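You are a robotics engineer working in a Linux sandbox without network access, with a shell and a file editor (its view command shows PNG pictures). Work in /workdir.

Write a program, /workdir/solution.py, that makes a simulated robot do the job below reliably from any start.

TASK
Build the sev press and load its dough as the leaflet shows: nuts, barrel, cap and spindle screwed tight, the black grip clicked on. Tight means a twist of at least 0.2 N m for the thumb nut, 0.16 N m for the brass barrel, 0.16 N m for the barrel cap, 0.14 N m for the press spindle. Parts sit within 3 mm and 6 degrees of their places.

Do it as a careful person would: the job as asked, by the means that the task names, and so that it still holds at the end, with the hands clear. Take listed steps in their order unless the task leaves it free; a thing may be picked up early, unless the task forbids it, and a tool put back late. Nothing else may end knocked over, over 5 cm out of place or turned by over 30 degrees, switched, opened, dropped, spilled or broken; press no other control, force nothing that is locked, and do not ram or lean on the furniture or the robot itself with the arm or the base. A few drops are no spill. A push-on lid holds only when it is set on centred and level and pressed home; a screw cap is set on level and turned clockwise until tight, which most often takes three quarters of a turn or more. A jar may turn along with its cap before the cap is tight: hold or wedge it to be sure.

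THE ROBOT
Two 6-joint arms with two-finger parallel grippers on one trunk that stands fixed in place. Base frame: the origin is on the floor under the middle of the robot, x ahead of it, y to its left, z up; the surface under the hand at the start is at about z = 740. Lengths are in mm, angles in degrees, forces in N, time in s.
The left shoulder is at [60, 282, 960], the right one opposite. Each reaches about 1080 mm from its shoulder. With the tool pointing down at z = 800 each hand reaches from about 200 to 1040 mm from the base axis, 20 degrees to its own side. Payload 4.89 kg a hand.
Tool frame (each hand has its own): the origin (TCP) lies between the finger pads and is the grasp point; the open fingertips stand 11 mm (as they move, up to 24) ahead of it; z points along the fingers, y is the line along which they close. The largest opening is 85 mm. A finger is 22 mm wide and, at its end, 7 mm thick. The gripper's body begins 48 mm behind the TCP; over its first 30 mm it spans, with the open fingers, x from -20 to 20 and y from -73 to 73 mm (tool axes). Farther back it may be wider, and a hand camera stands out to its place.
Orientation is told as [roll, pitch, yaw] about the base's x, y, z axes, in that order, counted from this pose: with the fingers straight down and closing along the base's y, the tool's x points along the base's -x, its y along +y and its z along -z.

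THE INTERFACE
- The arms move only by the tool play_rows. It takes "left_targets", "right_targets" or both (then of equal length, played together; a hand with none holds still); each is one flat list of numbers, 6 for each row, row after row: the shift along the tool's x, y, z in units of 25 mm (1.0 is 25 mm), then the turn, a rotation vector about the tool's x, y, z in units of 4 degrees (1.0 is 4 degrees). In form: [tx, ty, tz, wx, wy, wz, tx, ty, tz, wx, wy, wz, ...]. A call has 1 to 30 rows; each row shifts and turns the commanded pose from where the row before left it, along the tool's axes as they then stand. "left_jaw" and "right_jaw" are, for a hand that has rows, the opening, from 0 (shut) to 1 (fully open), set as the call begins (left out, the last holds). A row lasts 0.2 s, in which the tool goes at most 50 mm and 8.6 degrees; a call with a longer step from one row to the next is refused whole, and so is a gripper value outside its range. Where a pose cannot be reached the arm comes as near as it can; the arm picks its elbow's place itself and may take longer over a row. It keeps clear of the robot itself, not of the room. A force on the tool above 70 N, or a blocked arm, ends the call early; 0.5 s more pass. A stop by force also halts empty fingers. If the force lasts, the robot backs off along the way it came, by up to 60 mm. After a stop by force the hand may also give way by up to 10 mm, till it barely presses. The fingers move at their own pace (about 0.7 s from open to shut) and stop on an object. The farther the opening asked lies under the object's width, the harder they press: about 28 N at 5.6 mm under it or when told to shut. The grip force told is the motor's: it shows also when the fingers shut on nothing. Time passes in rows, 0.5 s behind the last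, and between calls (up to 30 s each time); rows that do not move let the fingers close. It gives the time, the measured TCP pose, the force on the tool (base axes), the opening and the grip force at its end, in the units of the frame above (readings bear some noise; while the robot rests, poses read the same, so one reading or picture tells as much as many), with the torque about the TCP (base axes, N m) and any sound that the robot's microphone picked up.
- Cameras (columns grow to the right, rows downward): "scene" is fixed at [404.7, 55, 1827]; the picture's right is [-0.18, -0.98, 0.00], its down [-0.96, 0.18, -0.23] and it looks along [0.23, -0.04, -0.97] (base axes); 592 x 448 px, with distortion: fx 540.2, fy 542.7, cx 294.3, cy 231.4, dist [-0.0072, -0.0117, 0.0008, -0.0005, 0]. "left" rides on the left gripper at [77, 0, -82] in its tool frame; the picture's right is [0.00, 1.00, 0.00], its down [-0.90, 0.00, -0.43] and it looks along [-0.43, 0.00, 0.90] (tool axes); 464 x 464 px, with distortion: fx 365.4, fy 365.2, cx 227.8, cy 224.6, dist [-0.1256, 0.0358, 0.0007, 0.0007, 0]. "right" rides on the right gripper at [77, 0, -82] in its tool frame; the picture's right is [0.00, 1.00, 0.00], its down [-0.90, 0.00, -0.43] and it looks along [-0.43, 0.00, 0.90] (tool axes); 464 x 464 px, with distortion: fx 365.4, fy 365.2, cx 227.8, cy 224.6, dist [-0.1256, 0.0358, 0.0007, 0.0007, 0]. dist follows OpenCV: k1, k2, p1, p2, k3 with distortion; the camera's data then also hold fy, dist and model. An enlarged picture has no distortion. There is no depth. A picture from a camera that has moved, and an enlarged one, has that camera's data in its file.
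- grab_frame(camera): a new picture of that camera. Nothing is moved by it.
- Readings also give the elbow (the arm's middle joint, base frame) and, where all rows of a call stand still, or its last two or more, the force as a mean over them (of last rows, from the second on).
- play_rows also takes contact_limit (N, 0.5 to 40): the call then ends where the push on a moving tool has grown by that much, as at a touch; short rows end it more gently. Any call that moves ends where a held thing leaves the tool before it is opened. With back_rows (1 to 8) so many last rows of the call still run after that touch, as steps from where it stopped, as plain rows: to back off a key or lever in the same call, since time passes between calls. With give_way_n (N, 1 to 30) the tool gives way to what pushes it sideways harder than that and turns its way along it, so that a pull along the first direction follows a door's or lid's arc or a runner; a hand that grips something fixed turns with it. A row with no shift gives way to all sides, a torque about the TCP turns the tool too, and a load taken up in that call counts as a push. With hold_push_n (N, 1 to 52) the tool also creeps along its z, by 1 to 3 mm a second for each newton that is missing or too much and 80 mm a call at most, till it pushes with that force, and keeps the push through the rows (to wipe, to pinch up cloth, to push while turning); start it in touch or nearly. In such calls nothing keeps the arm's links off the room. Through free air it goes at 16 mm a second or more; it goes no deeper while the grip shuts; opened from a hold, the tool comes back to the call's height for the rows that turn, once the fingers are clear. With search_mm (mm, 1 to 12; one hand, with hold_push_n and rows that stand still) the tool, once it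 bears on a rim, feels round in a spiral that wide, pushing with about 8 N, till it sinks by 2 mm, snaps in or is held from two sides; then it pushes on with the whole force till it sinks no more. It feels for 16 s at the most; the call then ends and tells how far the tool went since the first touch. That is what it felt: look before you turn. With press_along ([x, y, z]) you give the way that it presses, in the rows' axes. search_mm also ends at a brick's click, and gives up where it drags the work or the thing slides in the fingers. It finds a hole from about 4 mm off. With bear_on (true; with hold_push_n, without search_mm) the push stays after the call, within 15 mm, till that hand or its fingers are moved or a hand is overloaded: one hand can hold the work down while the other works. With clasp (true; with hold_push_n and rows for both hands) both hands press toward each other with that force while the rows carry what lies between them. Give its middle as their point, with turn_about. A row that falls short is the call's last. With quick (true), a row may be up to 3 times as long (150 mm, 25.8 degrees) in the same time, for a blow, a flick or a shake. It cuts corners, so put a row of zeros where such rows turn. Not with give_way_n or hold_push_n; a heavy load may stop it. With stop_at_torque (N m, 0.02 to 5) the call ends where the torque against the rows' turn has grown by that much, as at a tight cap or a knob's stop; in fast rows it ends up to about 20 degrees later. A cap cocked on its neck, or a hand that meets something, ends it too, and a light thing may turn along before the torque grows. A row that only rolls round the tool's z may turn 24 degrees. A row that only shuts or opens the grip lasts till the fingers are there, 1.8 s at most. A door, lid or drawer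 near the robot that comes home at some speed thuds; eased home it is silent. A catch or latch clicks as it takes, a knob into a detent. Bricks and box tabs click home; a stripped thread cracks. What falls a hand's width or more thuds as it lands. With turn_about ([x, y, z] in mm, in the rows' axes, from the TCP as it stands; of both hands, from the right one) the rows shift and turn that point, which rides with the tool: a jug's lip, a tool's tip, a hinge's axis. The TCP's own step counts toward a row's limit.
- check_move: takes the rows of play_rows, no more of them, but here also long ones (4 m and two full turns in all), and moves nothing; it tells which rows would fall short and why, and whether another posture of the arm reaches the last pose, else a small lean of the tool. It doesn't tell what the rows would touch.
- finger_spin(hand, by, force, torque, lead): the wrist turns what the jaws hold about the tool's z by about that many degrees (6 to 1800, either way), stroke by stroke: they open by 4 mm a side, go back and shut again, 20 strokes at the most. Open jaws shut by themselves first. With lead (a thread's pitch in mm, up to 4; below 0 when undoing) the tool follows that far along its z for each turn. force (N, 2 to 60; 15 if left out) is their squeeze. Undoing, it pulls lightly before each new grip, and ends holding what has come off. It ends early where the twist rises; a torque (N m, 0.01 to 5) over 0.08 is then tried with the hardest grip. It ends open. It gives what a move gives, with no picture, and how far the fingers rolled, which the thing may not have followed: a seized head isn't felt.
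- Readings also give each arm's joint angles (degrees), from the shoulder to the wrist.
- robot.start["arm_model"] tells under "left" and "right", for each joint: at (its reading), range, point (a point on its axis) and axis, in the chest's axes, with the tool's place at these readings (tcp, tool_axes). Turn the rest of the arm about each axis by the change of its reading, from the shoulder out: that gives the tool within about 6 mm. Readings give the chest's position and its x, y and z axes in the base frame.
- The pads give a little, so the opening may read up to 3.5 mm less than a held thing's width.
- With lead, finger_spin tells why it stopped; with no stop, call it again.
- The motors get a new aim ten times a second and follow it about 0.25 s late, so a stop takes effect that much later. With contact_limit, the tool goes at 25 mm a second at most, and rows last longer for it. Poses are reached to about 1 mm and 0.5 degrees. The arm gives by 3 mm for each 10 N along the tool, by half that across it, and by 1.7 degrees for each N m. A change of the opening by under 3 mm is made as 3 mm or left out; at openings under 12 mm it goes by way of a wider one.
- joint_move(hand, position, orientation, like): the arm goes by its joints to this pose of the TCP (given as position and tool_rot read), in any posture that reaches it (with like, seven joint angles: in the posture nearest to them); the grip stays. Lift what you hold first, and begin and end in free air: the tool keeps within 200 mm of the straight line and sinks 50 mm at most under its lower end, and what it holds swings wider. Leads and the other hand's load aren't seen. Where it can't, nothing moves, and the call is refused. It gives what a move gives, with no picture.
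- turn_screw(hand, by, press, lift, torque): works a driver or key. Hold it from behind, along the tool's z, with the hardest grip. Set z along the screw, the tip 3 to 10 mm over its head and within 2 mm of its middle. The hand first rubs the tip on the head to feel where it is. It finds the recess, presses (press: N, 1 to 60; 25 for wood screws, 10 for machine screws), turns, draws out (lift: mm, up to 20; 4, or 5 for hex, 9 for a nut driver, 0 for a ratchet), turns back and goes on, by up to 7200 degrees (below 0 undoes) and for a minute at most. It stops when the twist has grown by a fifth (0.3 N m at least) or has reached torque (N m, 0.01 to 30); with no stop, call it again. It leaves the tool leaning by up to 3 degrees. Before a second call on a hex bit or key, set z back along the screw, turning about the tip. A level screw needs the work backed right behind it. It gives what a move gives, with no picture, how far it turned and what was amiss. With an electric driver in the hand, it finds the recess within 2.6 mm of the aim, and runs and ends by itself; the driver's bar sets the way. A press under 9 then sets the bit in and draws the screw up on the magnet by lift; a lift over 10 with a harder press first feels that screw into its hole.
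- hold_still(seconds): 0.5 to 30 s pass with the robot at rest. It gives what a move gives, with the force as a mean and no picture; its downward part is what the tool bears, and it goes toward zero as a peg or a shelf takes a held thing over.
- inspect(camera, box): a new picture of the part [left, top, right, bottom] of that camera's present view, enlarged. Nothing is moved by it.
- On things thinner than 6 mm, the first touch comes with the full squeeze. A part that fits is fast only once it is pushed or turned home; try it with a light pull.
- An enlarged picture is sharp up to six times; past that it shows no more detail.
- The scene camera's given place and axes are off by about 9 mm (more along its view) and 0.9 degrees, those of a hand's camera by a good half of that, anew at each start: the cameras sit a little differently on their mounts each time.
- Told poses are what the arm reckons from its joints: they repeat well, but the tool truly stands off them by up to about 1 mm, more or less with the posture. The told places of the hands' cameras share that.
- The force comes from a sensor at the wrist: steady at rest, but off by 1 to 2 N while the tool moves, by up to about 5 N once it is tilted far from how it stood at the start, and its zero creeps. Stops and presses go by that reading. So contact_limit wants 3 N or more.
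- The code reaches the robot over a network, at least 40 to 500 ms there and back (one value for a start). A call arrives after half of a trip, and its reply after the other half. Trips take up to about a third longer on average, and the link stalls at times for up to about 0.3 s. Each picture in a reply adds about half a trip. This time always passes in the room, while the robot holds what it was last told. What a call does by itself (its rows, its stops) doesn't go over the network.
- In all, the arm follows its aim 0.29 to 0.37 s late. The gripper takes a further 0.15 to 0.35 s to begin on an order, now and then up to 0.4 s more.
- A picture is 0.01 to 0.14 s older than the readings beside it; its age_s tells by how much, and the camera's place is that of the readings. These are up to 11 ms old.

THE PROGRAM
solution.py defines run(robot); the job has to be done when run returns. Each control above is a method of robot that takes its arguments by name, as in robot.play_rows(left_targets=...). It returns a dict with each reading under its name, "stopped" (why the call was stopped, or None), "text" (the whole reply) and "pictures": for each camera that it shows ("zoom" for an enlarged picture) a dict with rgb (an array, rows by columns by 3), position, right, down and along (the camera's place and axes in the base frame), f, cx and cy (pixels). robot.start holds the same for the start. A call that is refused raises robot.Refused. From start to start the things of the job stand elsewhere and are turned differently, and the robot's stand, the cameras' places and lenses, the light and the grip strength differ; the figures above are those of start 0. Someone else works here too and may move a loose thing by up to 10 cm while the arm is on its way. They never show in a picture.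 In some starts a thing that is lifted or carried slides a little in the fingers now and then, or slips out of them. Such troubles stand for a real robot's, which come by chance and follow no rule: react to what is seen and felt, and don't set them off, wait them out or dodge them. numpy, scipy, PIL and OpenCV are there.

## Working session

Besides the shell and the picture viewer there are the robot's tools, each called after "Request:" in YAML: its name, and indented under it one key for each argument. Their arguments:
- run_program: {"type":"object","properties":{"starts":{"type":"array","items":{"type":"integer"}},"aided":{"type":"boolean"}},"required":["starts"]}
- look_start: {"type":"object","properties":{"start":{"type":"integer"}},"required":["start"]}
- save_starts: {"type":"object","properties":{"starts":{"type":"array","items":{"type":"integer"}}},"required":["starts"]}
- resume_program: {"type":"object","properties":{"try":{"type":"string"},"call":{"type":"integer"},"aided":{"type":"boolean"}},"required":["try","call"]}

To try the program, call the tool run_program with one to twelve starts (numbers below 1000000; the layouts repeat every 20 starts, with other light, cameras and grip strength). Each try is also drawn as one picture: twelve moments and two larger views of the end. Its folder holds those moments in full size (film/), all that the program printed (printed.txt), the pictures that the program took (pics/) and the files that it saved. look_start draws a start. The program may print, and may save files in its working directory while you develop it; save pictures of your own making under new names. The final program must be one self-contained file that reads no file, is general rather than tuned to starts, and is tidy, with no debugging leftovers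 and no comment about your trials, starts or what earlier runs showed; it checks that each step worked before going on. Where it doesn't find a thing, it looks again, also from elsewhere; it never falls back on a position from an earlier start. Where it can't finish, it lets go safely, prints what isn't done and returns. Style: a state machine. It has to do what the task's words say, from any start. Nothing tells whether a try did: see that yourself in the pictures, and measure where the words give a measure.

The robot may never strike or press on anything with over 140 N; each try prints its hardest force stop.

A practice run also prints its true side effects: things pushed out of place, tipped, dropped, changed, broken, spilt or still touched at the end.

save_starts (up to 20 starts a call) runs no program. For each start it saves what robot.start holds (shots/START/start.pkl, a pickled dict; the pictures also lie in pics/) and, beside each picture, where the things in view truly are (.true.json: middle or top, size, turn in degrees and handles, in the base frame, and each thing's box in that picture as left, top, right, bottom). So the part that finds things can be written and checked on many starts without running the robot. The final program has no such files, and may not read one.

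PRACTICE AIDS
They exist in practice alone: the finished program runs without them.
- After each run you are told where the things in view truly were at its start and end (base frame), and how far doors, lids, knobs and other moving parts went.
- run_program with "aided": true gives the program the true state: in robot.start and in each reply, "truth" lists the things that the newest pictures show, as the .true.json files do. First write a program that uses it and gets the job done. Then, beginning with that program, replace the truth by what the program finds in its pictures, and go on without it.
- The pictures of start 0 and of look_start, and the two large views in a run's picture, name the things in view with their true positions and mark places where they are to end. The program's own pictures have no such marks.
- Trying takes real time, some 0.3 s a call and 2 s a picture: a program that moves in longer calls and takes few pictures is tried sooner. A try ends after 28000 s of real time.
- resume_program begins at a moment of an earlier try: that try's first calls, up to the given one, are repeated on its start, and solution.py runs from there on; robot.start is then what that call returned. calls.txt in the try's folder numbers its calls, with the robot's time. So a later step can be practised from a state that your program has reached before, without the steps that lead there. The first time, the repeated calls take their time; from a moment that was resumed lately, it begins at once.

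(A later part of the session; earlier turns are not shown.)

```bash
cd /workdir && sed -n '167,176p;215,300p' runs/027_start142/log.txt | cut -c1-210
```

```text
# fit_part leg sleeve call125 t223.1
  FAULT drop at 16/16
   126 t227.1 l n16  p[611.6, 97.9, 878.5] r[-0.2, -0.2, -86.3] F[-0.7, 0.2, 0.1] T[-0.03, -0.1, 0.02] w16.8 g39.6   
   127 t228.3 l n1 jaw=25.8 p[611.5, 97.8, 878.5] r[-0.2, -0.2, -86.3] F[-0.6, 0.1, 0.2] T[-0.01, -0.09, 0.01] w25.7 g0.0   
   128 t229.6 l n1 jaw=0 p[611.5, 97.9, 878.5] r[-0.2, -0.2, -86.3] F[-0.8, 0.1, 0.3] T[0.0, -0.11, 0.01] w0.0 g32.3   
  SETBACK injected drop
# recover leg sleeve call128 t229.6
   129 t230.6 l n1  p[611.5, 97.8, 878.5] r[-0.2, -0.2, -86.3] F[-0.6, 0.3, 0.1] T[-0.04, -0.09, 0.02] w0.0 g32.6   
   130 t231.5 l n1  p[611.5, 97.9, 878.5] r[-0.2, -0.2, -86.3] F[-0.7, 0.2, 0.4] T[-0.03, -0.09, 0.01] w0.0 g31.8   
   131 t232.4 l n1  p[611.5, 97.8, 878.5] r[-0.2, -0.2, -86.3] F[-0.9, 0.1, 0.3] T[-0.01, -0.12, 0.02] w0.0 g32.0   
# locate leg sleeve call157 t254.3
   158 t287.3 r n9 jaw=85 p[450.1, -480.2, 1068.9] r[0.4, 0.1, 0.3] F[0.8, -0.1, -0.5] T[0.04, 0.1, -0.01] w85.2 g0.1   
   159 t289.3 l n6 jaw=85 p[557.5, 456.0, 874.9] r[0.4, -0.1, 49.9] F[-0.2, -0.5, 0.1] T[0.07, -0.05, 0.03] w85.2 g0.2   
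   161 t291.4 l n6 jaw=85 p[558.1, 455.7, 875.9] r[0.0, 0.1, 169.5] F[-0.4, 0.2, 0.0] T[-0.03, -0.08, 0.02] w85.2 g0.0   
  > locate.recognise v[160, 162] leg sleeve sc0.85 su163 p[558.8, 455.6, 790.6] tilt179.9 yaw-180.0 TRUE [558.0, 456.0, 770.0] tilt0 z[749.0, 791.0]
# look_back leg sleeve call162 t291.4
# check catch dish call162 t291.4
   163 t295.1 l n7 jaw=85 p[636.3, 152.0, 847.2] r[0.1, 0.0, 137.2] F[0.1, -0.1, 0.0] T[0.02, 0.01, 0.01] w85.2 g0.1   
  > see_press.best_fit v[165] press sc0.74 su167 p[638.1, 152.2, 739.7] tilt0.1 yaw33.5 TRUE [638.0, 153.0, 774.0] tilt0 z[740.0, 808.0]
  > see_seated.best_fit v[164] catch dish sc0.81 su117 p[637.7, 151.9, 751.7] tilt0.1 yaw33.5 TRUE [637.0, 152.0, 764.0] tilt0 z[752.0, 776.0]
# next_step catch dish call165 t295.1
# locate leg sleeve call165 t295.1
   166 t299.9 l n12 jaw=85 p[560.5, 455.0, 873.8] r[-0.1, -0.1, -10.6] F[0.2, -0.4, 0.1] T[0.06, 0.03, 0.01] w85.2 g0.0   
   168 t302.0 l n6 jaw=85 p[559.2, 455.8, 874.8] r[0.0, -0.1, -130.8] F[0.3, 0.1, 0.1] T[0.01, 0.03, 0.02] w85.2 g0.1   
  > locate.recognise v[167, 169] leg sleeve sc0.86 su162 p[558.7, 455.5, 790.6] tilt180.0 yaw180.0 TRUE [558.0, 456.0, 770.0] tilt0 z[749.0, 791.0]
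# pick leg sleeve call169 t302.0
  > grasp tool0 lean0 Band(width=18, height=33, depth=9) pad[ 0.   0.  15.3] open32
   170 t305.1 l n2 jaw=32 p[558.1, 455.2, 832.0] r[0.0, 0.0, -122.7] F[-0.1, 0.7, 0.8] T[-0.09, -0.02, 0.02] w31.7 g0.0   
  > pick.fit v[167, 169, 171] leg sleeve sc0.89 su243 p[558.7, 455.6, 748.6] tilt0.0 yaw27.2 TRUE [558.0, 456.0, 770.0] tilt0 z[749.0, 791.0]
  > pick.fit v[171] leg sleeve sc0.79 su84 p[558.8, 455.7, 748.7] tilt0.0 yaw27.2 TRUE [558.0, 456.0, 770.0] tilt0 z[749.0, 791.0]
   172 t308.2 l n11 contact=4 p[558.8, 455.5, 796.4] r[0.0, 0.0, -122.7] F[0.0, 0.2, 0.3] T[-0.03, 0.01, 0.03] w31.7 g0.0   
   173 t309.8 l n1 jaw=0 p[558.8, 455.6, 796.4] r[0.0, 0.0, -122.7] F[0.2, 0.3, 0.6] T[-0.05, 0.02, 0.02] w17.5 g39.7   
   174 t311.3 l n4  p[558.4, 456.5, 824.6] r[0.0, 0.0, -122.7] F[0.0, -0.3, 0.1] T[0.05, -0.01, 0.0] w17.5 g40.5   
# fit_part leg sleeve call174 t311.3
   175 t315.6 l n17  p[611.9, 97.7, 878.1] r[0.0, -0.2, -146.6] F[-0.3, 0.0, 0.2] T[0.02, -0.04, 0.03] w17.5 g39.7   
  > see_load.fit v[176] leg sleeve sc0.71 su62 p[612.0, 97.5, 830.3] tilt0.2 yaw3.4 TRUE [612.0, 98.0, 852.0] tilt0 z[831.0, 873.0]
  > see_load.best_fit v[176] leg sleeve sc0.70 su62 p[612.0, 97.5, 830.1] tilt0.2 yaw3.4 TRUE [612.0, 98.0, 852.0] tilt0 z[831.0, 873.0]
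  > see_press.best_fit v[177, 176] press sc0.75 su291 p[637.5, 152.1, 739.6] tilt0.1 yaw33.2 TRUE [638.0, 153.0, 774.0] tilt0 z[740.0, 808.0]
   178 t317.9 l n2  p[609.5, 98.8, 861.3] r[0.2, 0.2, -146.6] F[0.0, -0.2, 0.0] T[0.05, -0.01, 0.03] w17.5 g39.8   
   179 t318.8 l n1  p[610.5, 98.9, 860.8] r[0.0, -0.3, -146.6] F[0.6, 0.1, 0.4] T[0.0, 0.06, 0.01] w17.5 g40.0   
   180 t319.8 l n1  p[610.7, 99.0, 862.1] r[0.3, 0.2, -146.6] F[0.0, 0.1, -0.2] T[-0.01, -0.01, 0.01] w17.5 g39.8   
   181 t321.5 l n5 contact=4 p[610.2, 99.0, 852.3] r[0.3, 0.2, -146.6] F[-0.4, -0.1, 0.1] T[0.03, -0.05, 0.03] w17.5 g39.9   
   182 t323.1 l n15 contact=4 p[610.5, 98.9, 841.3] r[0.0, -0.2, -146.6] F[0.2, -0.3, 1.4] T[0.01, 0.01, 0.02] w17.5 g40.0 STOP stopped in row 5 (left hand): the force on the tool changed by as much as was aske
   183 t324.2 l n13 contact=4 p[610.5, 98.9, 841.2] r[0.0, -0.2, -146.6] F[0.2, -0.5, 1.6] T[0.01, 0.07, 0.02] w17.5 g39.9 STOP stopped in row 3 (left hand): the force on the tool changed by as much as was aske
   184 t340.7 l n2 hold=5 search=3 p[605.9, 99.0, 841.5] r[0.4, -0.4, -146.0] F[-0.3, -0.6, 0.0] T[0.12, -0.04, 0.03] w17.3 g39.6 STOP stopped in row 2 (left hand): it sank and bears again, or is held from two 
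   185 t341.8 l n13 contact=4 p[605.8, 98.4, 841.4] r[0.1, -0.3, -146.5] F[0.0, -0.5, 0.2] T[0.08, 0.01, 0.02] w17.3 g40.3 STOP stopped in row 3 (left hand): the force on the tool changed by as much as was aske
   186 t343.4 l n4  p[610.7, 99.1, 871.0] r[0.4, 0.2, -146.9] F[-0.5, -0.1, -1.0] T[0.01, -0.09, 0.0] w17.3 g39.9   
# fit_part leg sleeve call186 t343.4
   187 t344.4 l n1  p[610.1, 98.0, 878.0] r[0.2, -0.2, -146.9] F[-0.4, -0.4, -0.7] T[0.06, -0.06, 0.01] w17.3 g39.9   
  > see_load.fit v[188] leg sleeve sc0.63 su48 p[610.0, 97.7, 830.3] tilt0.6 yaw3.1 TRUE [610.0, 98.0, 852.0] tilt1 z[830.0, 873.0]
  > see_load.best_fit v[188] leg sleeve sc0.68 su55 p[609.3, 97.3, 829.9] tilt1.3 yaw3.3 TRUE [610.0, 98.0, 852.0] tilt1 z[830.0, 873.0]
  > see_press.best_fit v[189, 188] press sc0.78 su315 p[635.4, 150.8, 739.6] tilt0.1 yaw31.2 TRUE [636.0, 151.0, 774.0] tilt0 z[740.0, 808.0]
   190 t346.7 l n2  p[605.9, 99.1, 861.8] r[0.6, 0.7, -146.9] F[0.4, 0.3, 0.4] T[-0.02, 0.06, 0.03] w17.3 g39.5   
   191 t347.7 l n1  p[606.1, 99.3, 860.9] r[0.5, 1.4, -146.9] F[0.0, -0.5, 0.3] T[0.09, 0.01, 0.03] w17.3 g40.3   
   192 t348.6 l n1  p[606.8, 98.3, 862.0] r[0.8, 0.7, -146.9] F[-0.4, 0.4, -0.3] T[-0.03, -0.06, 0.01] w17.3 g40.1   
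   193 t350.3 l n5 contact=4 p[606.7, 98.4, 852.9] r[0.7, 0.7, -146.9] F[-0.6, 0.0, 0.4] T[0.01, -0.08, 0.02] w17.3 g40.2   
   194 t351.9 l n15 contact=4 p[606.4, 98.5, 841.3] r[1.0, 1.1, -146.4] F[-0.7, 0.7, 0.8] T[-0.04, 0.0, 0.02] w17.3 g39.9 STOP stopped in row 5 (left hand): the force on the tool changed by as much as was asked
   195 t353.1 l n13 contact=4 p[606.3, 98.5, 841.3] r[1.0, 1.1, -146.8] F[0.2, 0.0, 0.5] T[0.0, 0.04, 0.02] w17.3 g40.0 STOP stopped in row 3 (left hand): the force on the tool changed by as much as was asked; 
   196 t360.6 l n2 hold=5 search=3 p[606.2, 99.2, 841.4] r[0.5, 1.0, -147.3] F[-0.5, -0.3, 0.2] T[0.04, -0.07, 0.01] w16.8 g39.6 STOP stopped in row 2 (left hand): it sank and bears again, or is held from two s
   197 t361.8 l n13 contact=4 p[606.1, 99.1, 841.4] r[0.5, 1.0, -147.1] F[-0.2, -0.4, 0.0] T[0.03, -0.06, 0.02] w16.8 g40.0 STOP stopped in row 3 (left hand): the force on the tool changed by as much as was ask
   198 t363.4 l n4  p[606.5, 99.4, 870.4] r[0.9, 0.8, -146.6] F[-0.5, -0.1, -0.8] T[0.02, -0.07, 0.02] w16.8 g39.9   
# set_down leg sleeve call198 t363.4
   199 t366.7 l n12  p[459.7, 99.6, 812.3] r[0.2, 1.1, -150.0] F[-0.2, 0.3, 0.0] T[-0.04, -0.03, 0.02] w16.8 g40.1   
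  > see_load.fit v[200] leg sleeve sc0.64 su50 p[459.9, 99.4, 764.3] tilt0.4 yaw0.2 TRUE [460.0, 100.0, 786.0] tilt0 z[765.0, 807.0]
  > see_load.best_fit v[200] leg sleeve sc0.67 su51 p[460.2, 99.5, 765.0] tilt0.3 yaw1.7 TRUE [460.0, 100.0, 786.0] tilt0 z[765.0, 807.0]
   201 t369.6 l n9 contact=4 p[460.2, 101.0, 787.3] r[0.2, 1.1, -150.0] F[0.2, -0.7, 0.9] T[0.1, -0.02, 0.03] w16.8 g39.5   
   202 t371.0 l n1 jaw=29.8 p[460.1, 101.0, 787.2] r[0.2, 1.1, -150.0] F[-0.1, -0.7, 0.3] T[0.09, -0.01, 0.02] w30.0 g0.0   
   203 t372.4 l n3  p[459.4, 100.4, 822.3] r[0.2, 1.1, -150.0] F[0.0, 0.1, -0.6] T[0.0, -0.01, 0.0] w29.5 g0.1   
# locate leg sleeve call203 t372.4
   204 t376.4 l n16 jaw=85 p[451.4, 478.8, 1071.5] r[0.4, 0.3, 0.0] F[-0.2, 0.1, 0.0] T[-0.01, -0.03, 0.02] w85.2 g0.1   
   205 t380.0 r n14 jaw=85 p[460.3, 100.4, 866.3] r[0.0, 0.1, 100.8] F[0.9, -1.0, 0.4] T[0.18, 0.12, -0.01] w85.2 g0.0   
   207 t382.3 r n6 jaw=85 p[461.0, 100.8, 864.7] r[0.0, 0.1, -19.6] F[1.8, -0.4, 0.7] T[0.09, 0.24, 0.0] w85.2 g0.0   
  > locate.recognise v[206, 208] leg sleeve sc0.85 su160 p[461.2, 100.3, 781.9] tilt179.8 yaw180.0 TRUE [461.0, 101.0, 761.0] tilt0 z[740.0, 782.0]
# pick leg sleeve call208 t382.3
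  > grasp tool0 lean0 Band(width=18, height=33, depth=9) pad[ 0.   0.  15.3] open32
   209 t385.3 r n1 jaw=32 p[461.2, 100.7, 823.4] r[-0.1, -0.2, -14.8] F[0.2, -1.2, 1.0] T[0.2, 0.02, 0.02] w32.4 g0.1   
  > pick.fit v[206, 208, 210] leg sleeve sc0.86 su232 p[461.0, 100.1, 739.8] tilt0.2 yaw74.8 TRUE [461.0, 101.0, 761.0] tilt0 z[740.0, 782.0]
  > pick.fit v[210] leg sleeve sc0.76 su76 p[460.9, 100.0, 739.7] tilt0.3 yaw74.8 TRUE [461.0, 101.0, 761.0] tilt0 z[740.0, 782.0]
   211 t388.5 r n11 contact=4 p[461.1, 101.1, 787.9] r[-0.1, -0.2, -15.3] F[1.0, -1.0, 1.7] T[0.15, 0.13, 0.01] w32.4 g0.0   
   212 t389.4 r n1  p[461.4, 100.1, 787.9] r[-0.2, 0.3, -15.3] F[0.8, -0.5, 1.1] T[0.09, 0.1, 0.0] w32.4 g0.1   
   213 t390.8 r n1 jaw=0 p[461.4, 100.1, 787.9] r[-0.2, 0.3, -15.3] F[1.2, -0.4, 1.0] T[0.07, 0.17, 0.0] w16.8 g39.8   
   214 t392.3 r n4  p[461.3, 99.7, 816.7] r[-0.2, 0.3, -15.3] F[1.4, -0.1, 0.1] T[0.04, 0.18, -0.01] w16.8 g40.2   
# fit_part leg sleeve call214 t392.3
   215 t396.0 r n13  p[607.1, 98.5, 878.4] r[0.0, 0.1, 31.1] F[1.6, -0.6, 1.7] T[0.12, 0.21, 0.01] w16.8 g40.1   
  > see_load.fit v[216] leg sleeve sc0.67 su53 p[607.0, 97.8, 830.3] tilt0.2 yaw121.1 TRUE [606.0, 98.0, 851.0] tilt0 z[830.0, 872.0]
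  > see_load.best_fit v[216] leg sleeve sc0.69 su54 p[607.0, 97.6, 830.5] tilt0.2 yaw122.0 TRUE [606.0, 98.0, 851.0] tilt0 z[830.0, 872.0]
  > see_press.best_fit v[217, 216] press sc0.76 su343 p[636.1, 150.3, 739.7] tilt0.0 yaw31.0 TRUE [636.0, 151.0, 774.0] tilt0 z[740.0, 808.0]
   218 t398.5 r n2  p[607.3, 98.4, 861.5] r[0.0, 0.1, 31.1] F[0.6, -0.7, 0.7] T[0.12, 0.07, 0.01] w16.8 g39.6   
   219 t399.4 r n1  p[607.3, 98.5, 861.8] r[0.0, 0.1, 31.1] F[0.6, -0.6, 0.7] T[0.1, 0.07, 0.01] w16.8 g39.4   
   220 t401.1 r n5 contact=4 p[607.1, 98.6, 853.2] r[0.0, 0.1, 31.1] F[0.9, -0.6, 0.4] T[0.11, 0.12, -0.01] w16.8 g39.5   
   221 t402.7 r n15 contact=4 p[606.6, 99.0, 841.8] r[-0.4, 0.3, 31.1] F[1.7, -0.6, 1.1] T[0.15, 0.13, 0.0] w16.8 g40.2 STOP stopped in row 5 (right hand): the force on the tool changed by as much as was asked;
   222 t403.8 r n13 contact=4 p[606.5, 99.1, 841.8] r[-0.4, 0.3, 31.1] F[1.1, -0.7, 1.8] T[0.17, 0.11, 0.0] w16.8 g39.8 STOP stopped in row 3 (right hand): the force on the tool changed by as much as was asked;
   223 t421.2 r n2 hold=5 search=3 p[605.7, 96.3, 842.2] r[0.7, 0.3, 30.8] F[0.7, -1.5, 4.4] T[0.08, 0.15, -0.01] w16.8 g40.2   t: 421.2 left_position: [451.4, 478.6, 1071.6] left_tool_rot: [0.4, 0.2, -0.2] lef
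   224 t422.4 r n13 contact=4 p[605.3, 96.8, 841.9] r[0.0, 0.1, 30.7] F[0.6, -1.7, 1.6] T[0.25, 0.08, -0.01] w16.8 g39.7 STOP stopped in row 3 (right hand): the force on the tool changed by as much as was asked
   225 t424.0 r n4  p[606.3, 98.7, 870.4] r[0.0, 0.1, 31.3] F[-0.4, -0.8, 0.3] T[0.15, -0.06, 0.0] w16.8 g40.0   
# fit_part leg sleeve call225 t424.0
```

```bash
cd /workdir && sed -n '178,214p' runs/027_start142/log.txt | grep -v "^   [0-9]" | cut -c1-150; cat src/e_survey.py
```

```text
# survey leg sleeve call132 t233.8
  found 
    cradle sc0.73 su726 p[707.5, 474.7, 754.4] tilt9.4 yaw5.7 
    brass barrel sc0.83 su515 p[685.1, -228.2, 749.6] tilt0.1 yaw-0.0 
    barrel cap sc0.77 su330 p[540.1, -136.3, 749.7] tilt0.7 yaw-0.1 
    black hand grip sc0.74 su339 p[379.5, -168.1, 740.2] tilt0.9 yaw19.2 
    dough roll sc0.70 su205 p[608.9, -248.0, 749.4] tilt0.5 yaw0.0 
    thumb nut sc0.79 su243 p[513.0, 433.0, 749.5] tilt2.9 yaw-0.1 
    thumb nut sc0.77 su227 p[526.2, 341.6, 749.4] tilt1.1 yaw-0.0 
    thumb nut sc0.77 su229 p[527.6, 281.8, 749.3] tilt1.0 yaw-0.0 
    leg sleeve sc0.68 su216 p[558.2, 455.4, 791.2] tilt179.6 yaw180.0 
    leg sleeve sc0.56 su149 p[493.3, -21.8, 792.9] tilt156.9 yaw-32.8 
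    steel die sc0.46 su120 p[607.4, -44.5, 756.1] tilt7.0 yaw-0.1 
    press spindle sc0.75 su243 p[720.3, -45.5, 748.8] tilt0.5 yaw0.0 
    board sc0.79 su323 p[629.8, 388.8, 739.9] tilt0.0 yaw1.4 
    board sc0.79 su328 p[629.9, -136.4, 739.9] tilt0.0 yaw0.1 
    cradle rails sc1.00 su0 p[629.8, 388.8, 739.9] tilt0.0 yaw1.4 
    spindle holder sc1.00 su0 p[629.9, -135.4, 739.9] tilt0.0 yaw0.1 
    leaflet sc1.00 su0 p[785.9, 134.2, 739.9] tilt30.0 yaw4.0 
    wall sc1.00 su0 p[972.9, 126.2, 739.9] tilt0.0 yaw0.0


# ---------------------------------------------------------------- finding things

TABLE_HEIGHT = 740.0
SUNK = 6.0  # a fit that lies deeper than this under the ground is wrong


def in_the_way(items, point):
    """Those of the items that may hide a part at that point from a camera."""
    return [item for item in items if item.gap(point) < 70 and item.shape not in (BOARD, RAILS, LEAFLET, WALL)]


def attitudes(shape):
    """The ways a loose thing may rest, in groups from the likeliest to the rarest."""
    def leaning(tilts, step, yaws=(0,)):
        return [turn(EZ, side) @ turn(EY, tilt) @ turn(EZ, yaw)
                for tilt in tilts for side in range(0, 360, step) for yaw in yaws]

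    if shape is SPINDLE:
        return [[np.eye(3)] + leaning((76, 90), 10)]
    if shape is CRADLE:
        return [leaning((0, 180), 360, range(0, 120, 6)), leaning((20, 160), 60, range(0, 120, 12))]
    flat = leaning((0, 180), 360, range(0, shape.period or 1, 10))
    groups = [leaning((20,), 45), leaning((45, 160), 30), leaning((90,), 15)]
    return [flat, groups[0] + groups[2], groups[1]] if shape.can_lie else [flat, *groups]


def resting(shape, rotations, spot, ground):
    """Poses in these attitudes with the thing's middle over the spot and its lowest point on the ground."""
    return [Pose([*(spot - R @ shape.middle)[:2], ground - (shape.cloud @ R[2]).min()], R) for R in rotations]


def wobbles(pose, shape, tilt, first=0):
    """The pose leaning by that much to each side about the thing's middle."""
    middle = pose.apply(shape.middle)
    turns = [turn(heading(first + side), tilt) for side in range(0, 360, 60)]
    return [Pose(middle - R @ pose.R @ shape.middle, R @ pose.R) for R in turns]


def polish(item, views, convincing, ground, occluders=(), cell=1.0):
    """Fits again from poses round the item's, for as long as that gives a better fit."""
    shape, tilts = item.shape, [4, 9, 16]
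    for attempt in range(7):
        if item.score > convincing or not tilts:
            break
        tilt = tilts.pop(0)
        guesses = wobbles(item.pose, shape, tilt, 23 * attempt)
        guesses += [item.pose @ Pose(R=turn(EZ, yaw)) for yaw in range(4, shape.period, 4)]
        starts = search(shape, views, guesses, shift_grid(5, 6, cell), cell, occluders)[:4]
        rivals = [fit(shape, views, pose, occluders=occluders) for _, pose in starts]
        rivals.append(fit(shape, views, item.pose, (tilt / 4, tilt / 5, 1, 0.7, 0.5, 0.3, 0.3), occluders=occluders))
        rival = max(rivals, key=lambda rival: rival.support)
        if rival.support > item.support + 3 and rival.lowest > ground - SUNK:
            item, tilts = rival, [4, 9, 16]
    return item


def identify(shape, views, spot, radius, ground, convincing, occluders=(), starts=3, cell=1.3):
    """The pose of a thing that rests near the spot, on or a little over the ground at that height."""
    best = Item(shape, Pose(spot), 0.0, -np.inf)
    for group in attitudes(shape):
        guesses = resting(shape, group, spot, ground + 7)
        found = search(shape, views, guesses, shift_grid(radius, 9, cell), cell, occluders)[:starts]
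        guesses = [guess for _, pose in found[:3] for guess in wobbles(pose, shape, 9)]
        for _, start in found + search(shape, views, guesses, shift_grid(6, 6, cell), cell, occluders)[:starts]:
            item = fit(shape, views, start, (2, 1.5, 1, 0.7, 0.5, 0.3), occluders=occluders)
            if item.support > best.support and item.lowest > ground - SUNK:
                best = item
        if best.score > convincing:
            break
    return best


def convincing_score(shape):
    """What a good fit scores in close views; some outlines show less clearly than others."""
    return 0.62 if shape in (CRADLE, SPINDLE, DOUGH) else 0.7


def recognise(item, views, ground, occluders):
    """The exact pose, from close views, of a part that is known roughly."""
    shape, convincing = item.shape, convincing_score(item.shape)
    ground = ground if item.lowest < ground + 22 else item.lowest - 7
    flat = resting(shape, attitudes(shape)[0], item.middle, ground)
    rivals = [best_fit(shape, views, [item.pose], shift_grid(6, 6, 1.0), occluders=occluders),
              best_fit(shape, views, flat, shift_grid(6, 0, 1.0), occluders=occluders),
              identify(shape, views, item.middle, 14, ground, convincing, occluders, 8)]
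    best = max(rivals, key=lambda rival: (rival.lowest > ground - SUNK, rival.support))
    return polish(best, views, convincing, ground, occluders)


class TopView:
    """The table seen from straight above, put together from several views. Bare table has colour 1."""
    CELL = 2.0

    def __init__(self, views):
        self.views, self.known = views, []
        xs, ys = np.arange(290, 1010, self.CELL), np.arange(-600, 720, self.CELL)
        self.points = np.stack(np.broadcast_arrays(xs[:, None], ys, TABLE_HEIGHT + 12), -1)
        self.shown = np.zeros((len(views), *self.points.shape[:2]), bool)
        self.edges = np.zeros((len(views), 3, *self.points.shape[:2]), np.float16)
        layers = np.full((len(views), *self.points.shape), np.inf, np.float32)
        for view, layer, shown, edges in zip(views, layers, self.shown, self.edges):
            pixels = view.project(self.points).astype(np.float32)
            shown |= ((pixels > 0) & (pixels < view.size)).all(-1)
            shown[shown] = view.shows(self.points[shown])
            shown &= cv2.erode(shown.astype(np.uint8), np.ones((11, 11))) > 0
            image = cv2.remap(view.image, pixels, None, cv2.INTER_LINEAR)
            edges[:], colours = edge_tensor(image, shown), image[shown]
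            low, high = np.percentile(colours.sum(1), (55, 90))
            layer[shown] = colours / np.median(colours[(colours.sum(1) >= low) & (colours.sum(1) <= high)], axis=0)
        self.unexplained = self.shown.copy()
        self.free = self.shown.any(0)
        layers.sort(0)
        count = self.shown.sum(0)[None, ..., None]
        median = sum(np.take_along_axis(layers, (count - k) // 2, 0)[0] for k in (0, 1)) / 2
        red, green, blue = np.moveaxis(np.where(self.free[..., None], median, 1), -1, 0)
        self.light = (red + green + blue) / 3
        self.maps = {"gold": np.clip((green - blue - 0.07) / 0.12, 0, 1),
                     "red": np.clip((red - green - 0.17) / 0.1, 0, 1) * (green - blue < 0.1),
                     "blue": np.clip((blue - red - 0.15) / 0.1, 0, 1)}
        self.plain = 1 - np.max(list(self.maps.values()), axis=0)
        self.maps["wood"] = np.clip((0.88 - self.light) / 0.1, 0, 1) * (red > blue) * self.plain
        self.on_board = np.zeros_like(self.free)

    def views_of(self, point, count=4):
        """The nearest views that show that point."""
        shown = [view for view in self.views if view.shows(np.array([point]), 20)[0]]
        return sorted(shown, key=lambda view: np.linalg.norm(view.camera.p - point))[:count]

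    def hull(self, points, margin):
        """The cells within the margin of the points' hull."""
        cells = np.clip((points[:, :2] - self.points[0, 0, :2]) / self.CELL, -2000, 2000)
        corners = cv2.convexHull(np.round(cells[:, ::-1]).astype(np.int32))
        mask = cv2.fillConvexPoly(np.zeros(self.free.shape, np.uint8), corners, 1)
        cv2.polylines(mask, [corners], True, 1, round(2 * margin / self.CELL))
        return mask > 0

    def explain(self, item):
        """Takes a known thing out of each view. A board stays, as things lie on it."""
        self.known.append(item)
        if item.shape is BOARD:
            self.on_board |= self.hull(item.cloud, 1)
            return
        for view, unexplained in zip(self.views, self.unexplained):
            eye = view.camera.p
            for cloud in item.shape.clouds:
                rays = item.pose.apply(cloud) - eye
                reach = (eye[2] - self.points[0, 0, 2]) / np.maximum(-rays[:, 2:], 10)
                unexplained &= ~self.hull(eye + reach * rays, 4)

    def colour_map(self, colour, radius=20.0):
        """How much each cell looks like a thing of that colour that is not known yet."""
        votes = self.unexplained.sum(0)
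        if colour == "pale":  # pale things show only by edges that face all ways
            edges = sum(edges * np.float32(edges[0] * shown) for edges, shown in zip(self.edges, self.unexplained))
            edges = edges / np.maximum(votes, 2)
            strength, cosine, sine = (cv2.GaussianBlur(m * self.plain, (0, 0), radius / 5) for m in edges)
            looks = 3 * np.maximum(strength - 1.15 * np.hypot(cosine, sine), 0)
        elif colour == "black":
            wood = np.median(self.light[self.on_board & self.free]) if (self.on_board & self.free).any() else 1.0
            level = np.where(self.on_board, wood, 1.0)
            ground = level * cv2.medianBlur(np.clip(self.light / level * 128, 0, 255).astype(np.uint8), 51) / 128
            looks = np.clip((0.85 - self.light / ground) / 0.15, 0, 1) * self.plain
        else:
            looks = self.maps[colour]
        return (looks * self.free * (2 * votes > self.shown.sum(0))).astype(np.float32)

    def peaks(self, colour, radius, count, corners=False):
        """The middles of the patches that most look like a disc, or a square, of that colour."""
        reach = int((radius + 14) * (1.3 if corners else 1) / self.CELL)
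        x, y = np.mgrid[-reach:reach + 1, -reach:reach + 1] * self.CELL
        sizes = [np.hypot(x, y)]
        if corners:
            sizes = [np.maximum(abs(x * c + y * s), abs(y * c - x * s)) for c, s, _ in map(heading, range(-20, 21, 5))]
        looks, response = self.colour_map(colour, radius), 0
        for size in sizes:
            patch, ring = size < radius, (size > radius + 6) & (size < radius + 14)
            kernel = (patch / patch.sum() - 0.8 * ring / ring.sum()).astype(np.float32)
            response = np.maximum(response, cv2.filter2D(looks, -1, kernel, borderType=cv2.BORDER_CONSTANT))
        for _ in range(count):
            best = np.unravel_index(response.argmax(), response.shape)
            if response[best] < 0.02:
                return
            if self.views_of(self.points[best]):
                yield self.points[best]
            apart = 2 * radius if corners else radius + 12
            response[np.linalg.norm(self.points - self.points[best], axis=-1) < apart] = 0

    def find_press(self, shape, last=None):
        """The press as far as it is built: where it was last seen, or else wherever its base shows."""
        level = (20, 20, 8, 1, 1, 30)
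        if last and self.views_of(last.p):
            press = best_fit(shape, self.views_of(last.p), [last], shift_grid(8, 0, 1.0), 1.5, leeway=level)
            if press.score > 0.4:
                return press
        for spot in self.peaks("red", 78, 1):
            guesses = [Pose([*spot[:2], TABLE_HEIGHT + up], turn(EZ, yaw))
                       for yaw in range(0, shape.period, 6) for up in (-8, 0, 8)]
            press = best_fit(shape, self.views_of(spot, 1), guesses, shift_grid(20, 0, 1.0), 1.5, leeway=level)
            if press.score > 0.35:
                return press
        raise Setback("the press base is not in sight")

    def find_furniture(self):
        """The boards with what is fixed on them, and the leaflet behind them."""
        boards, fittings = [], []
        for spot in self.peaks("wood", 133, 2, corners=True):
            views = self.views_of(spot)
            guesses = [Pose([*spot[:2], TABLE_HEIGHT], turn(EZ, yaw)) for yaw in range(-20, 21, 2)]
            board = best_fit(BOARD, views, guesses, shift_grid(20, 0, 2), 2.5, 2, spreads=(4, 3, 2, 1, 1),
                             leeway=(20, 20, 0.1, 0.05, 0.05, 30))
            if board.score > 0.25:
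                boards.append(board)
                options = [(*search(shape, views, [board.pose], shift_grid(3, 0, 1))[0], shape)
                           for shape in (HOLDER, RAILS)]
                _, pose, shape = max(options, key=lambda option: option[0])
                fittings.append(Item(shape, pose))
        if not boards:
            return []
        foot = np.mean([board.pose.p for board in boards], axis=0) + 158 * EX
        guesses = [Pose(foot, turn(EZ, yaw) @ turn(EY, 30)) for yaw in range(-8, 9, 2)]
        views = self.views_of(foot + 150 * EY, 2) + self.views_of(foot - 150 * EY, 2)
        leaflet = search(LEAFLET, views, guesses, shift_grid(24, 0, 2), 2.0, boards)[0][1]
        return boards + fittings + [Item(LEAFLET, leaflet), Item(WALL, Pose(foot + 185 * EX))]

    def find_cloths(self):
        coloured = (np.maximum(self.colour_map("gold"), self.colour_map("blue")) > 0.5).astype(np.uint8)
        _, labels, sizes, _ = cv2.connectedComponentsWithStats(cv2.morphologyEx(coloured, cv2.MORPH_OPEN,
                                                                                np.ones((3, 3))))
        border = cv2.erode(self.free.astype(np.uint8), np.ones((5, 5)), borderValue=0) == 0
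        least = np.where(np.isin(labels, labels[border]), 1500, 8000)
        cloths = (labels > 0) & (sizes[labels, cv2.CC_STAT_AREA] * self.CELL ** 2 > least) & ~self.on_board
        heaps = Heaps(self, cloths)
        self.free &= heaps.field > 14
        return heaps

    def likely_spots(self, shape):
        """Where on the table the colours suggest a part of that shape."""
        radius = {"pale": shape.reach, "red": 34}.get(shape.colour, shape.solids[0].radius)
        spots = list(self.peaks(shape.colour, min(radius, 38), 6))
        if shape is SPINDLE:
            spots = [item.pose.apply(HOLDER.core) for item in self.known if item.shape is HOLDER] + spots
        return [np.array([*spot[:2], TABLE_HEIGHT]) for spot in spots]

    def find_near(self, shape, spot, radius, mistaken):
        """A part of that shape that rests near the spot, or None. It scores less where finds have proved wrong."""
        views, near = self.views_of(spot + 12 * EZ), in_the_way(self.known, spot)
        if len(views) < 2:
            return None
        item = identify(shape, views, spot, radius, spot[2], 0.62, near)
        item.score -= 0.17 * sum(other.shape is shape and np.linalg.norm(item.middle - other.middle) < 22
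                                 for other in mistaken)
        taken = any(item.overlaps(other) for other in near if other.shape is not HOLDER)
        return item if item.score > 0.3 and not taken else None

    def find_parts(self, shapes, mistaken):
        """Finds the listed parts on the table, the most telling ones first."""
        parts = []
        for shape in sorted(shapes, key=lambda shape: (shape.colour == "pale", -shape.solids[0].radius)):
            best, most = None, 0.3
            for rank, spot in enumerate(self.likely_spots(shape)):
                item = self.find_near(shape, spot, 8 + 0.5 * shape.reach, mistaken)
                if item and item.score - 0.025 * rank > most:
                    best, most = item, item.score - 0.025 * rank
                    if item.score > 0.5:
                        break
            if best:
                self.explain(best)
                parts.append(best)
        return parts

    def find_fallen(self, shape, spots, mistaken):
        """The likeliest part of that shape near one of the spots, as a list of one or none."""
        finds = filter(None, (self.find_near(shape, spot, 28, mistaken) for spot in spots))
        return sorted(finds, key=lambda item: item.score * item.support)[-1:]


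class Heaps:
    """Soft things that lie about on the table, as an obstacle."""
    HEIGHT = 40.0
    shape = None

    def __init__(self, top_view, mask):
        self.corner, self.cell = top_view.points[0, 0, :2], top_view.CELL
        self.field = np.minimum(cv2.distanceTransform((~mask).astype(np.uint8), cv2.DIST_L2, 3), 1e3) * self.cell

    def distance(self, points):
        cells = np.clip(((points[..., :2] - self.corner) / self.cell).astype(int), 0, np.array(self.field.shape) - 1)
        return np.maximum(self.field[cells[..., 0], cells[..., 1]], points[..., 2] - TABLE_HEIGHT - self.HEIGHT)
```

```bash
cd /workdir && cat st.py ed.py; cat exp/fault.py; sed -n 1,200p mock.py | head -150
```

```text
exec(open('data.py').read())
ALL={s.name:s for s in list(globals().values()) if isinstance(s,Shape)}
class R0:
    def __init__(s,D): s.start={**D['readings'],**D['start'],'pictures':D['lens']}
def job_of(f):
    D=pickle.load(open(f,'rb'));job=Job(R0(D))
    I=lambda t:t and Item(ALL[t[0]],Pose(t[1],t[2]),t[3]);w=job.world
    w.press.pose=Pose(*D['press'])
    for n,a in D['built'][1:]: w.add_to_press(ALL[n],a)
    w.loose,w.furniture=list(map(I,D['loose'])),list(map(I,D['furniture']));w.cloths=Heaps.__new__(Heaps);vars(w.cloths).update(D['cloths'])
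    job.steps=job.steps[-D['left']:];A={a.name:a for a in job.arms};job.arm=A[D['arm']];job.parked={A[n] for n in D['parked']};job.calibrated=True
    return job
def gs(g): return g and f"tool{180-(g.pose@g.hold.inverse()).tilt:.0f} lean{180-g.hold.tilt:.0f} w{g.band.width} h{g.band.height} pad{g.hold.apply(g.band.height*EZ).round(1)} open{g.opening:.0f}"
exec(open('ov.py').read().split("if __name__")[0].split('\n',1)[1])
def brief(it): return f"{it.shape.name} sc{it.score:.2f} su{it.support:.0f} p{it.pose.p.round(1).tolist()} m{it.middle.round().tolist()} tilt{it.pose.tilt:.1f} yaw{bearing(it.pose.R[:,0]):.1f}"
def sub(p,*pairs):
    p='/workdir/src/'+[f for f in __import__('os').listdir('/workdir/src') if f.startswith(p+'_')][0];s=open(p).read()
    for a,b in pairs:
        assert s.count(a)==1,(p,a,s.count(a))
        s=s.replace(a,b)
    open(p,'w').write(s)


# ---- development only: faults
import random
def faults(spy,job):
    G=globals();rng=random.Random(str(spy.start['left_position'])+str(spy.start['pictures']['left']['f'])+SALT)
    todo={}
    for k,st in enumerate(STEPS):
        f=[]
        if st.shape in(DISH,CRADLE,DIE,CAP,GRIP) and rng.random()<P_FLIP*(.5 if st.shape is DISH else 1): f.append('flip')
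        if rng.random()<P_DROP*(.6 if st.shape in(SLEEVE,NUT) else 1 if k<8 else 1.4): f.append('drop')
        if st.thread and rng.random()<P_UNDO: f.append('undo')
        todo[st]=f
    print('faults',[(s.shape.name.split()[-1],f) for s,f in todo.items() if f])
    cg=Job.choose_grasp;rt=G['resting_tilts']
    def choose_grasp(self):
        if 'flip' in todo[self.step] and self.part.pose.tilt<20:
            todo[self.step].remove('flip');G['FLIPPING']=True
            w,arm=self.world,self.arm;spots=w.free_spots(self.arms,self.part.shape.reach)
            g=plan_grasp(w,arm,self.part,108,70,lambda load,band:plan_setting_down(w,arm,spots,load,band.width,108,2.5))
            if g:
                spy.log('  FAULT flip');G['resting_tilts']=lambda s:[108];return g,self.set_down
            G['FLIPPING']=False
        return cg(self)
    Job.choose_grasp=choose_grasp
    sv=Job.survey
    def survey(self):
        G['FLIPPING']=False;G['resting_tilts']=rt;return sv(self)
    Job.survey=survey
    tv=World.travel
    def travel(self,arm,goal,opening=None):
        if arm.load and 'drop' in todo[job.step] and not G.get('FLIPPING'):
            todo[job.step].remove('drop');poses=self.route(arm,arm.pose,goal,arm.opening,36)
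            near=[i for i,p in enumerate(poses) if np.linalg.norm((p.p-goal.p)[:2])<90];k=rng.choice(near+near[-1:]*2)+1;spy.log(f'  FAULT drop at {k}/{len(poses)}')
            arm.follow(poses[:k]);arm.play([STILL],arm.opening+9);arm.set_jaws(0)
            raise Setback('injected drop')
        return tv(self,arm,goal,opening)
    World.travel=travel
    ns=Job.next_step
    def next_step(self):
        if 'undo' in todo[self.step]:
            todo[self.step].remove('undo');spy.log('  FAULT undo')
            self.fast=False;self.part=Item(self.step.shape,Pose(self.seat_foot(self.step.home)));self.world.loose.append(self.part);self.at=None
            return self.locate
        return ns(self)
    Job.next_step=next_step
SALT='b';P_FLIP=.08;P_DROP=.24;P_UNDO=0
# kinematic mock with simple seats and faked vision
exec(open('data.py').read())
import sys,traceback
class Refused(Exception): pass
def layout_items(s):
    K=found(s);fur=[i for i in K if i.shape in(BOARD,HOLDER,RAILS,LEAFLET)]
    foot=np.mean([b.pose.p for b in fur if b.shape is BOARD],axis=0)+158*EX
    fur.append(Item(WALL,Pose(foot+185*EX)))
    fits=[Item(SHAPES[n],Pose(p,R),sc) for n,p,R,sc,_,_ in pickle.load(open(f'v/fits{s}.pkl','rb'))]
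    loose=[]
    for t in truth(s):
        sh=NAMES.get(t['name'])
        if sh in(None,BASE): continue
        c=true_middle(t)
        f=[i for i in fits if i.shape is sh and np.linalg.norm(i.middle-c)<12]
        if f: loose.append(f[0])
        else: loose.append(Item(sh,Pose([c[0],c[1],t['foot_top_z'][0]],turn(EZ,t['yaw']+(0 if sh is CRADLE else 0)))))
    if '-i' in sys.argv:
        for i in loose:
            if i.shape in(DISH,CRADLE,DIE,CAP,GRIP,BARREL) and i.shape.name.split()[-1] not in os.environ.get('SKIP',''):
                low=i.lowest;m=i.middle;R=turn(EZ,bearing(i.pose.R[:,0]))@turn(EY,180)
                if i.shape is CRADLE: m=np.array([500,330,0.]) if s%2 else m;low=740 if s%2 else 757
                i.pose=Pose([m[0],m[1],low+i.shape.height],R)
    return true_base(s),fur,loose
class Sim:
    Refused=Refused
    def __init__(s,n):
        s.start=pickle.load(open(f'/workdir/shots/{n}/start.pkl','rb'));s.r=dict(s.start);s.r.update(stopped=None,text='');s.t=0;s.calls=0
        s.base,s.fur,s.loose=layout_items(n);s.items=[Item(BASE,s.base)]+s.loose
        s.H={}
        for h in('left','right'):
            s.H[h]=dict(pose=Pose(s.r[h+'_position'],Rotation.from_euler('xyz',s.r[h+'_tool_rot'],degrees=True).as_matrix()@TOOL_DOWN),w=85.,g=0,held=None,T=0)
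        s.turned={};s.warn=set()
    def rep(s,**k):
        s.calls+=1;s.r['t']=round(s.t,1);s.r.pop('heard',None);s.r['stopped']=None
        for h,H in s.H.items():
            s.r[h+'_position']=H['pose'].p.round(1).tolist();s.r[h+'_tool_rot']=Rotation.from_matrix(H['pose'].R@TOOL_DOWN).as_euler('xyz',degrees=True).round(1).tolist()
            s.r[h+'_gripper_width']=round(H['w'],1);s.r[h+'_gripper_force']=H['g'];s.r[h+'_ft_torque']=[0,0,H['T']]
        s.r.update(k);return dict(s.r)
    def seat(s,it):
        if it.shape in REVERSIBLE and it.pose.tilt>170:
            F=Pose(it.shape.height*EZ,turn(EX,180));it.pose=it.pose@F
            for H in s.H.values():
                if H['held'] and H['held'][0] is it: H['held']=(it,H['held'][1]@F)
        loc=s.base.local(it.pose.p)
        for st in STEPS:
            if st.shape is it.shape and np.linalg.norm(loc[:2]-st.at[:2])<2.5 and it.pose.tilt<6: return st
    def floor(s,it):
        st=s.seat(it)
        if st: return 740+st.rest-(s.turned.get(it,0)/360*st.thread.pitch if st.thread else 0)-it.pose.p[2]
        return 740-it.lowest
    def jaw(s,H,w):
        if H['held'] and w>H['w']:
            it=H['held'][0];H['held']=None;H['T']=0;st=s.seat(it);d=s.floor(it)
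            if d<-3 and not(st and -d<st.drop+2): print('      !! dropped',it.shape.name,round(d,1))
            it.pose=it.pose.moved(d*EZ)
            if not it.shape.can_lie and 20<it.pose.tilt<90:
                print('      topple',it.shape.name,'from',round(it.pose.tilt),'lift',round(-d,1))
                it.pose=Pose([*(it.middle-unit(it.pose.axis*[1,1,0])*.7*it.shape.radius)[:2],740],swing(it.pose.axis,EZ)@it.pose.R)
            if not it.shape.can_lie and 90<it.pose.tilt<160:
                it.pose=Pose([*(it.middle+unit(it.pose.axis*[1,1,0])*.7*it.shape.radius)[:2],740+it.shape.height],swing(it.pose.axis,-EZ)@it.pose.R)
            if st:
                it.pose=Pose([*s.base.apply(st.at)[:2],it.pose.p[2]],swing(it.pose.axis,EZ)@it.pose.R)
        if H['held']: return
        if w<H['w']:
            best=None
            for it in s.items[1:]:
                if it.gap(H['pose'].p)>60: continue
                cl=np.vstack([x.surface(1.) for x in it.shape.solids])
                L=H['pose'].local(it.pose.apply(cl));tip=fingertip_lead(H['w']-10)
                m=(abs(L[:,0])<11)&(L[:,2]<tip-.3)&(L[:,2]>tip-38)&(abs(L[:,1])<H['w']/2+1)
                if m.any():
                    wd=np.ptp(L[m,1]);m=m&(L[:,2]<fingertip_lead(wd)-.2)
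                    if m.any() and (best is None or np.ptp(L[m,1])>best[0]): best=(np.ptp(L[m,1]),it,(L[m,1].max()+L[m,1].min())/2)
            if best and best[0]>w:
                wd,it,off=best
                if abs(off)>1.5: print('      !! off centre',it.shape.name,round(off,1))
                H['w']=wd-1;H['g']=2 if it.shape is DOUGH else 28;H['held']=(it,H['pose'].inverse()@it.pose);return
        H['w']=w;H['g']=28 if w==0 else 0
    def collide(s,h,H,pose):
        B=hand_balls(round(H['w']));P=pose.apply(B[:,:3]);r=B[:,3]
        for it in s.items+s.fur:
            if H['held'] and it is H['held'][0]: continue
            if (it.gap(P)-r).min()<0:
                d=(it.distance(P)-r).min()
                if d<-.4: return f'{h} hand in {it.shape.name} {d:.0f}'
            if H['held'] and not s.seat(H['held'][0]):
                c=(pose@H['held'][1]).apply(H['held'][0].shape.cloud)
                if it.gap(c).min()<0 and it.distance(c).min()<-2.5: return f'{H["held"][0].shape.name} in {it.shape.name}'
        if (P[:,2]-r).min()<739.7: return f'{h} hand in table'
        o=s.H['left' if h=='right' else 'right']['pose']
        if np.linalg.norm(o.p-pose.p)<230: return 'hands close'
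    def play_rows(s,**k):
        stopped=None;extra={};n=0
        for h,H in s.H.items():
            if h+'_targets' not in k: continue
            rows=np.array(k[h+'_targets']).reshape(-1,6)*([25]*3+[4]*3);assert 1<=len(rows)<=30
            for w in rows:
                if np.linalg.norm(w[:3])>50 or np.linalg.norm(w[3:])>max(8.6,24*(not np.any(w[:5]))): raise Refused(str(w))
            if h+'_jaw' in k: assert 0<=k[h+'_jaw']<=1;s.jaw(H,85*k[h+'_jaw'])
            if 'hold_push_n' in k and H['held']:
                it=H['held'][0];d=s.floor(it)
                if d>-20: H['pose']=H['pose'].moved(d*EZ);it.pose=H['pose']@H['held'][1]
            if k.get('hold_push_n',0)>25 and H['w']==0:
                g=[i for i in s.items if i.shape is GRIP][0];g.pose=Pose([*g.pose.p[:2],924],g.pose.R);extra['heard']='a click'
            about=Pose(k.get('turn_about',(0,0,0)))
            for w in rows:
                sub=max(1,int(np.linalg.norm(w[:3])/(0.5 if 'contact_limit' in k else 12)));n+=max(1,np.linalg.norm(w[:3])/5) if 'contact_limit' in k else 1
                for j in range(sub):
                    Rs=Rotation.from_rotvec(w[3:]/sub,degrees=True).as_matrix()
                    back=Rotation.from_rotvec(-w[3:]/sub*j,degrees=True).as_matrix()
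                    new=H['pose']@about@Pose(back@w[:3]/sub,Rs)@about.inverse()
                    if ARMS[h].posture(new).margin<-3 and (h,'reach') not in s.warn: s.warn.add((h,'reach'));print('      !! out of reach',h,new.p.round(),ARMS[h].posture(new).angles.round())
                    if H['held']:
                        s.seat(H['held'][0]);it,rel=H['held'];old=it.pose;it.pose=new@rel;st=s.seat(it)
                        if st and st.thread and it.pose.p[2]<740+st.rest+5:
                            a=-rotvec(it.pose.R@old.R.T)[2];tot=(st.rest-st.home)/st.thread.pitch*360
                            if s.floor(it)>-1.5 or s.turned.get(it,0)>10:
                                s.turned[it]=min(max(s.turned.get(it,0)+a,0),tot)
                                if s.turned[it]>10 and new.p[2]-H['pose'].p[2]>.2: it.pose=old;stopped='touch';break
                                new=new.moved(s.floor(it)*EZ);it.pose=new@rel
                                H['T']=.02+max(0,s.turned[it]-tot+30)*.01
                                if H['T']>k.get('stop_at_torque',9): H['pose']=new;stopped='torque';break
                        elif s.floor(it)>0 and new.p[2]<H['pose'].p[2]-.01:
                            if 'contact_limit' not in k: print('      !! pressed',it.shape.name)
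                            it.pose=old;stopped='touch';break
                    c=s.collide(h,H,new)
                    if c and 'contact_limit' in k:
                        print('      (touch)',c) if 'black hand' not in c else 0;stopped='touch'
                        if H['held']: it.pose=old
                        break
                    if c and c not in s.warn: s.warn.add(c);print('      !!',c,new.p.round(),STATE[0])
                    H['pose']=new
                if stopped: break
        s.t+=.9+.2*n/sum(h+'_targets' in k for h in s.H);return s.rep(stopped=stopped,**extra)
    def finger_spin(s,hand,by,force,lead):
        H=s.H[hand];it,rel=H['held'];s.turned[it]=0;H['pose']=H['pose'].moved(8*EZ);it.pose=H['pose']@rel;print('      undo');return s.rep()
    def inspect(s,camera,box):
        assert 0<=box[0]<box[2]<=464 and 0<=box[1]<box[3]<=464,box
        s.t+=.5;return dict(s.rep(),pictures={'zoom':None})
class View:
    def __init__(s,p,arm): s.hand=arm.name;s.told=Pose()
    def mottling(s,*a): return 0
def fit(shape,views,pose,*a,**k):
    if shape.name=='press': return Item(shape,SIM.base,.8,100)
    mid=pose.apply(shape.middle)
    it=min((i for i in SIM.items if i.shape is shape),key=lambda i:np.linalg.norm(i.middle-mid))
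    if np.linalg.norm(it.middle-mid)>25: return Item(shape,pose,.1,0)
    ax=it.pose.axis
    if shape in REVERSIBLE and ax@pose.axis<0: ax=-ax
```

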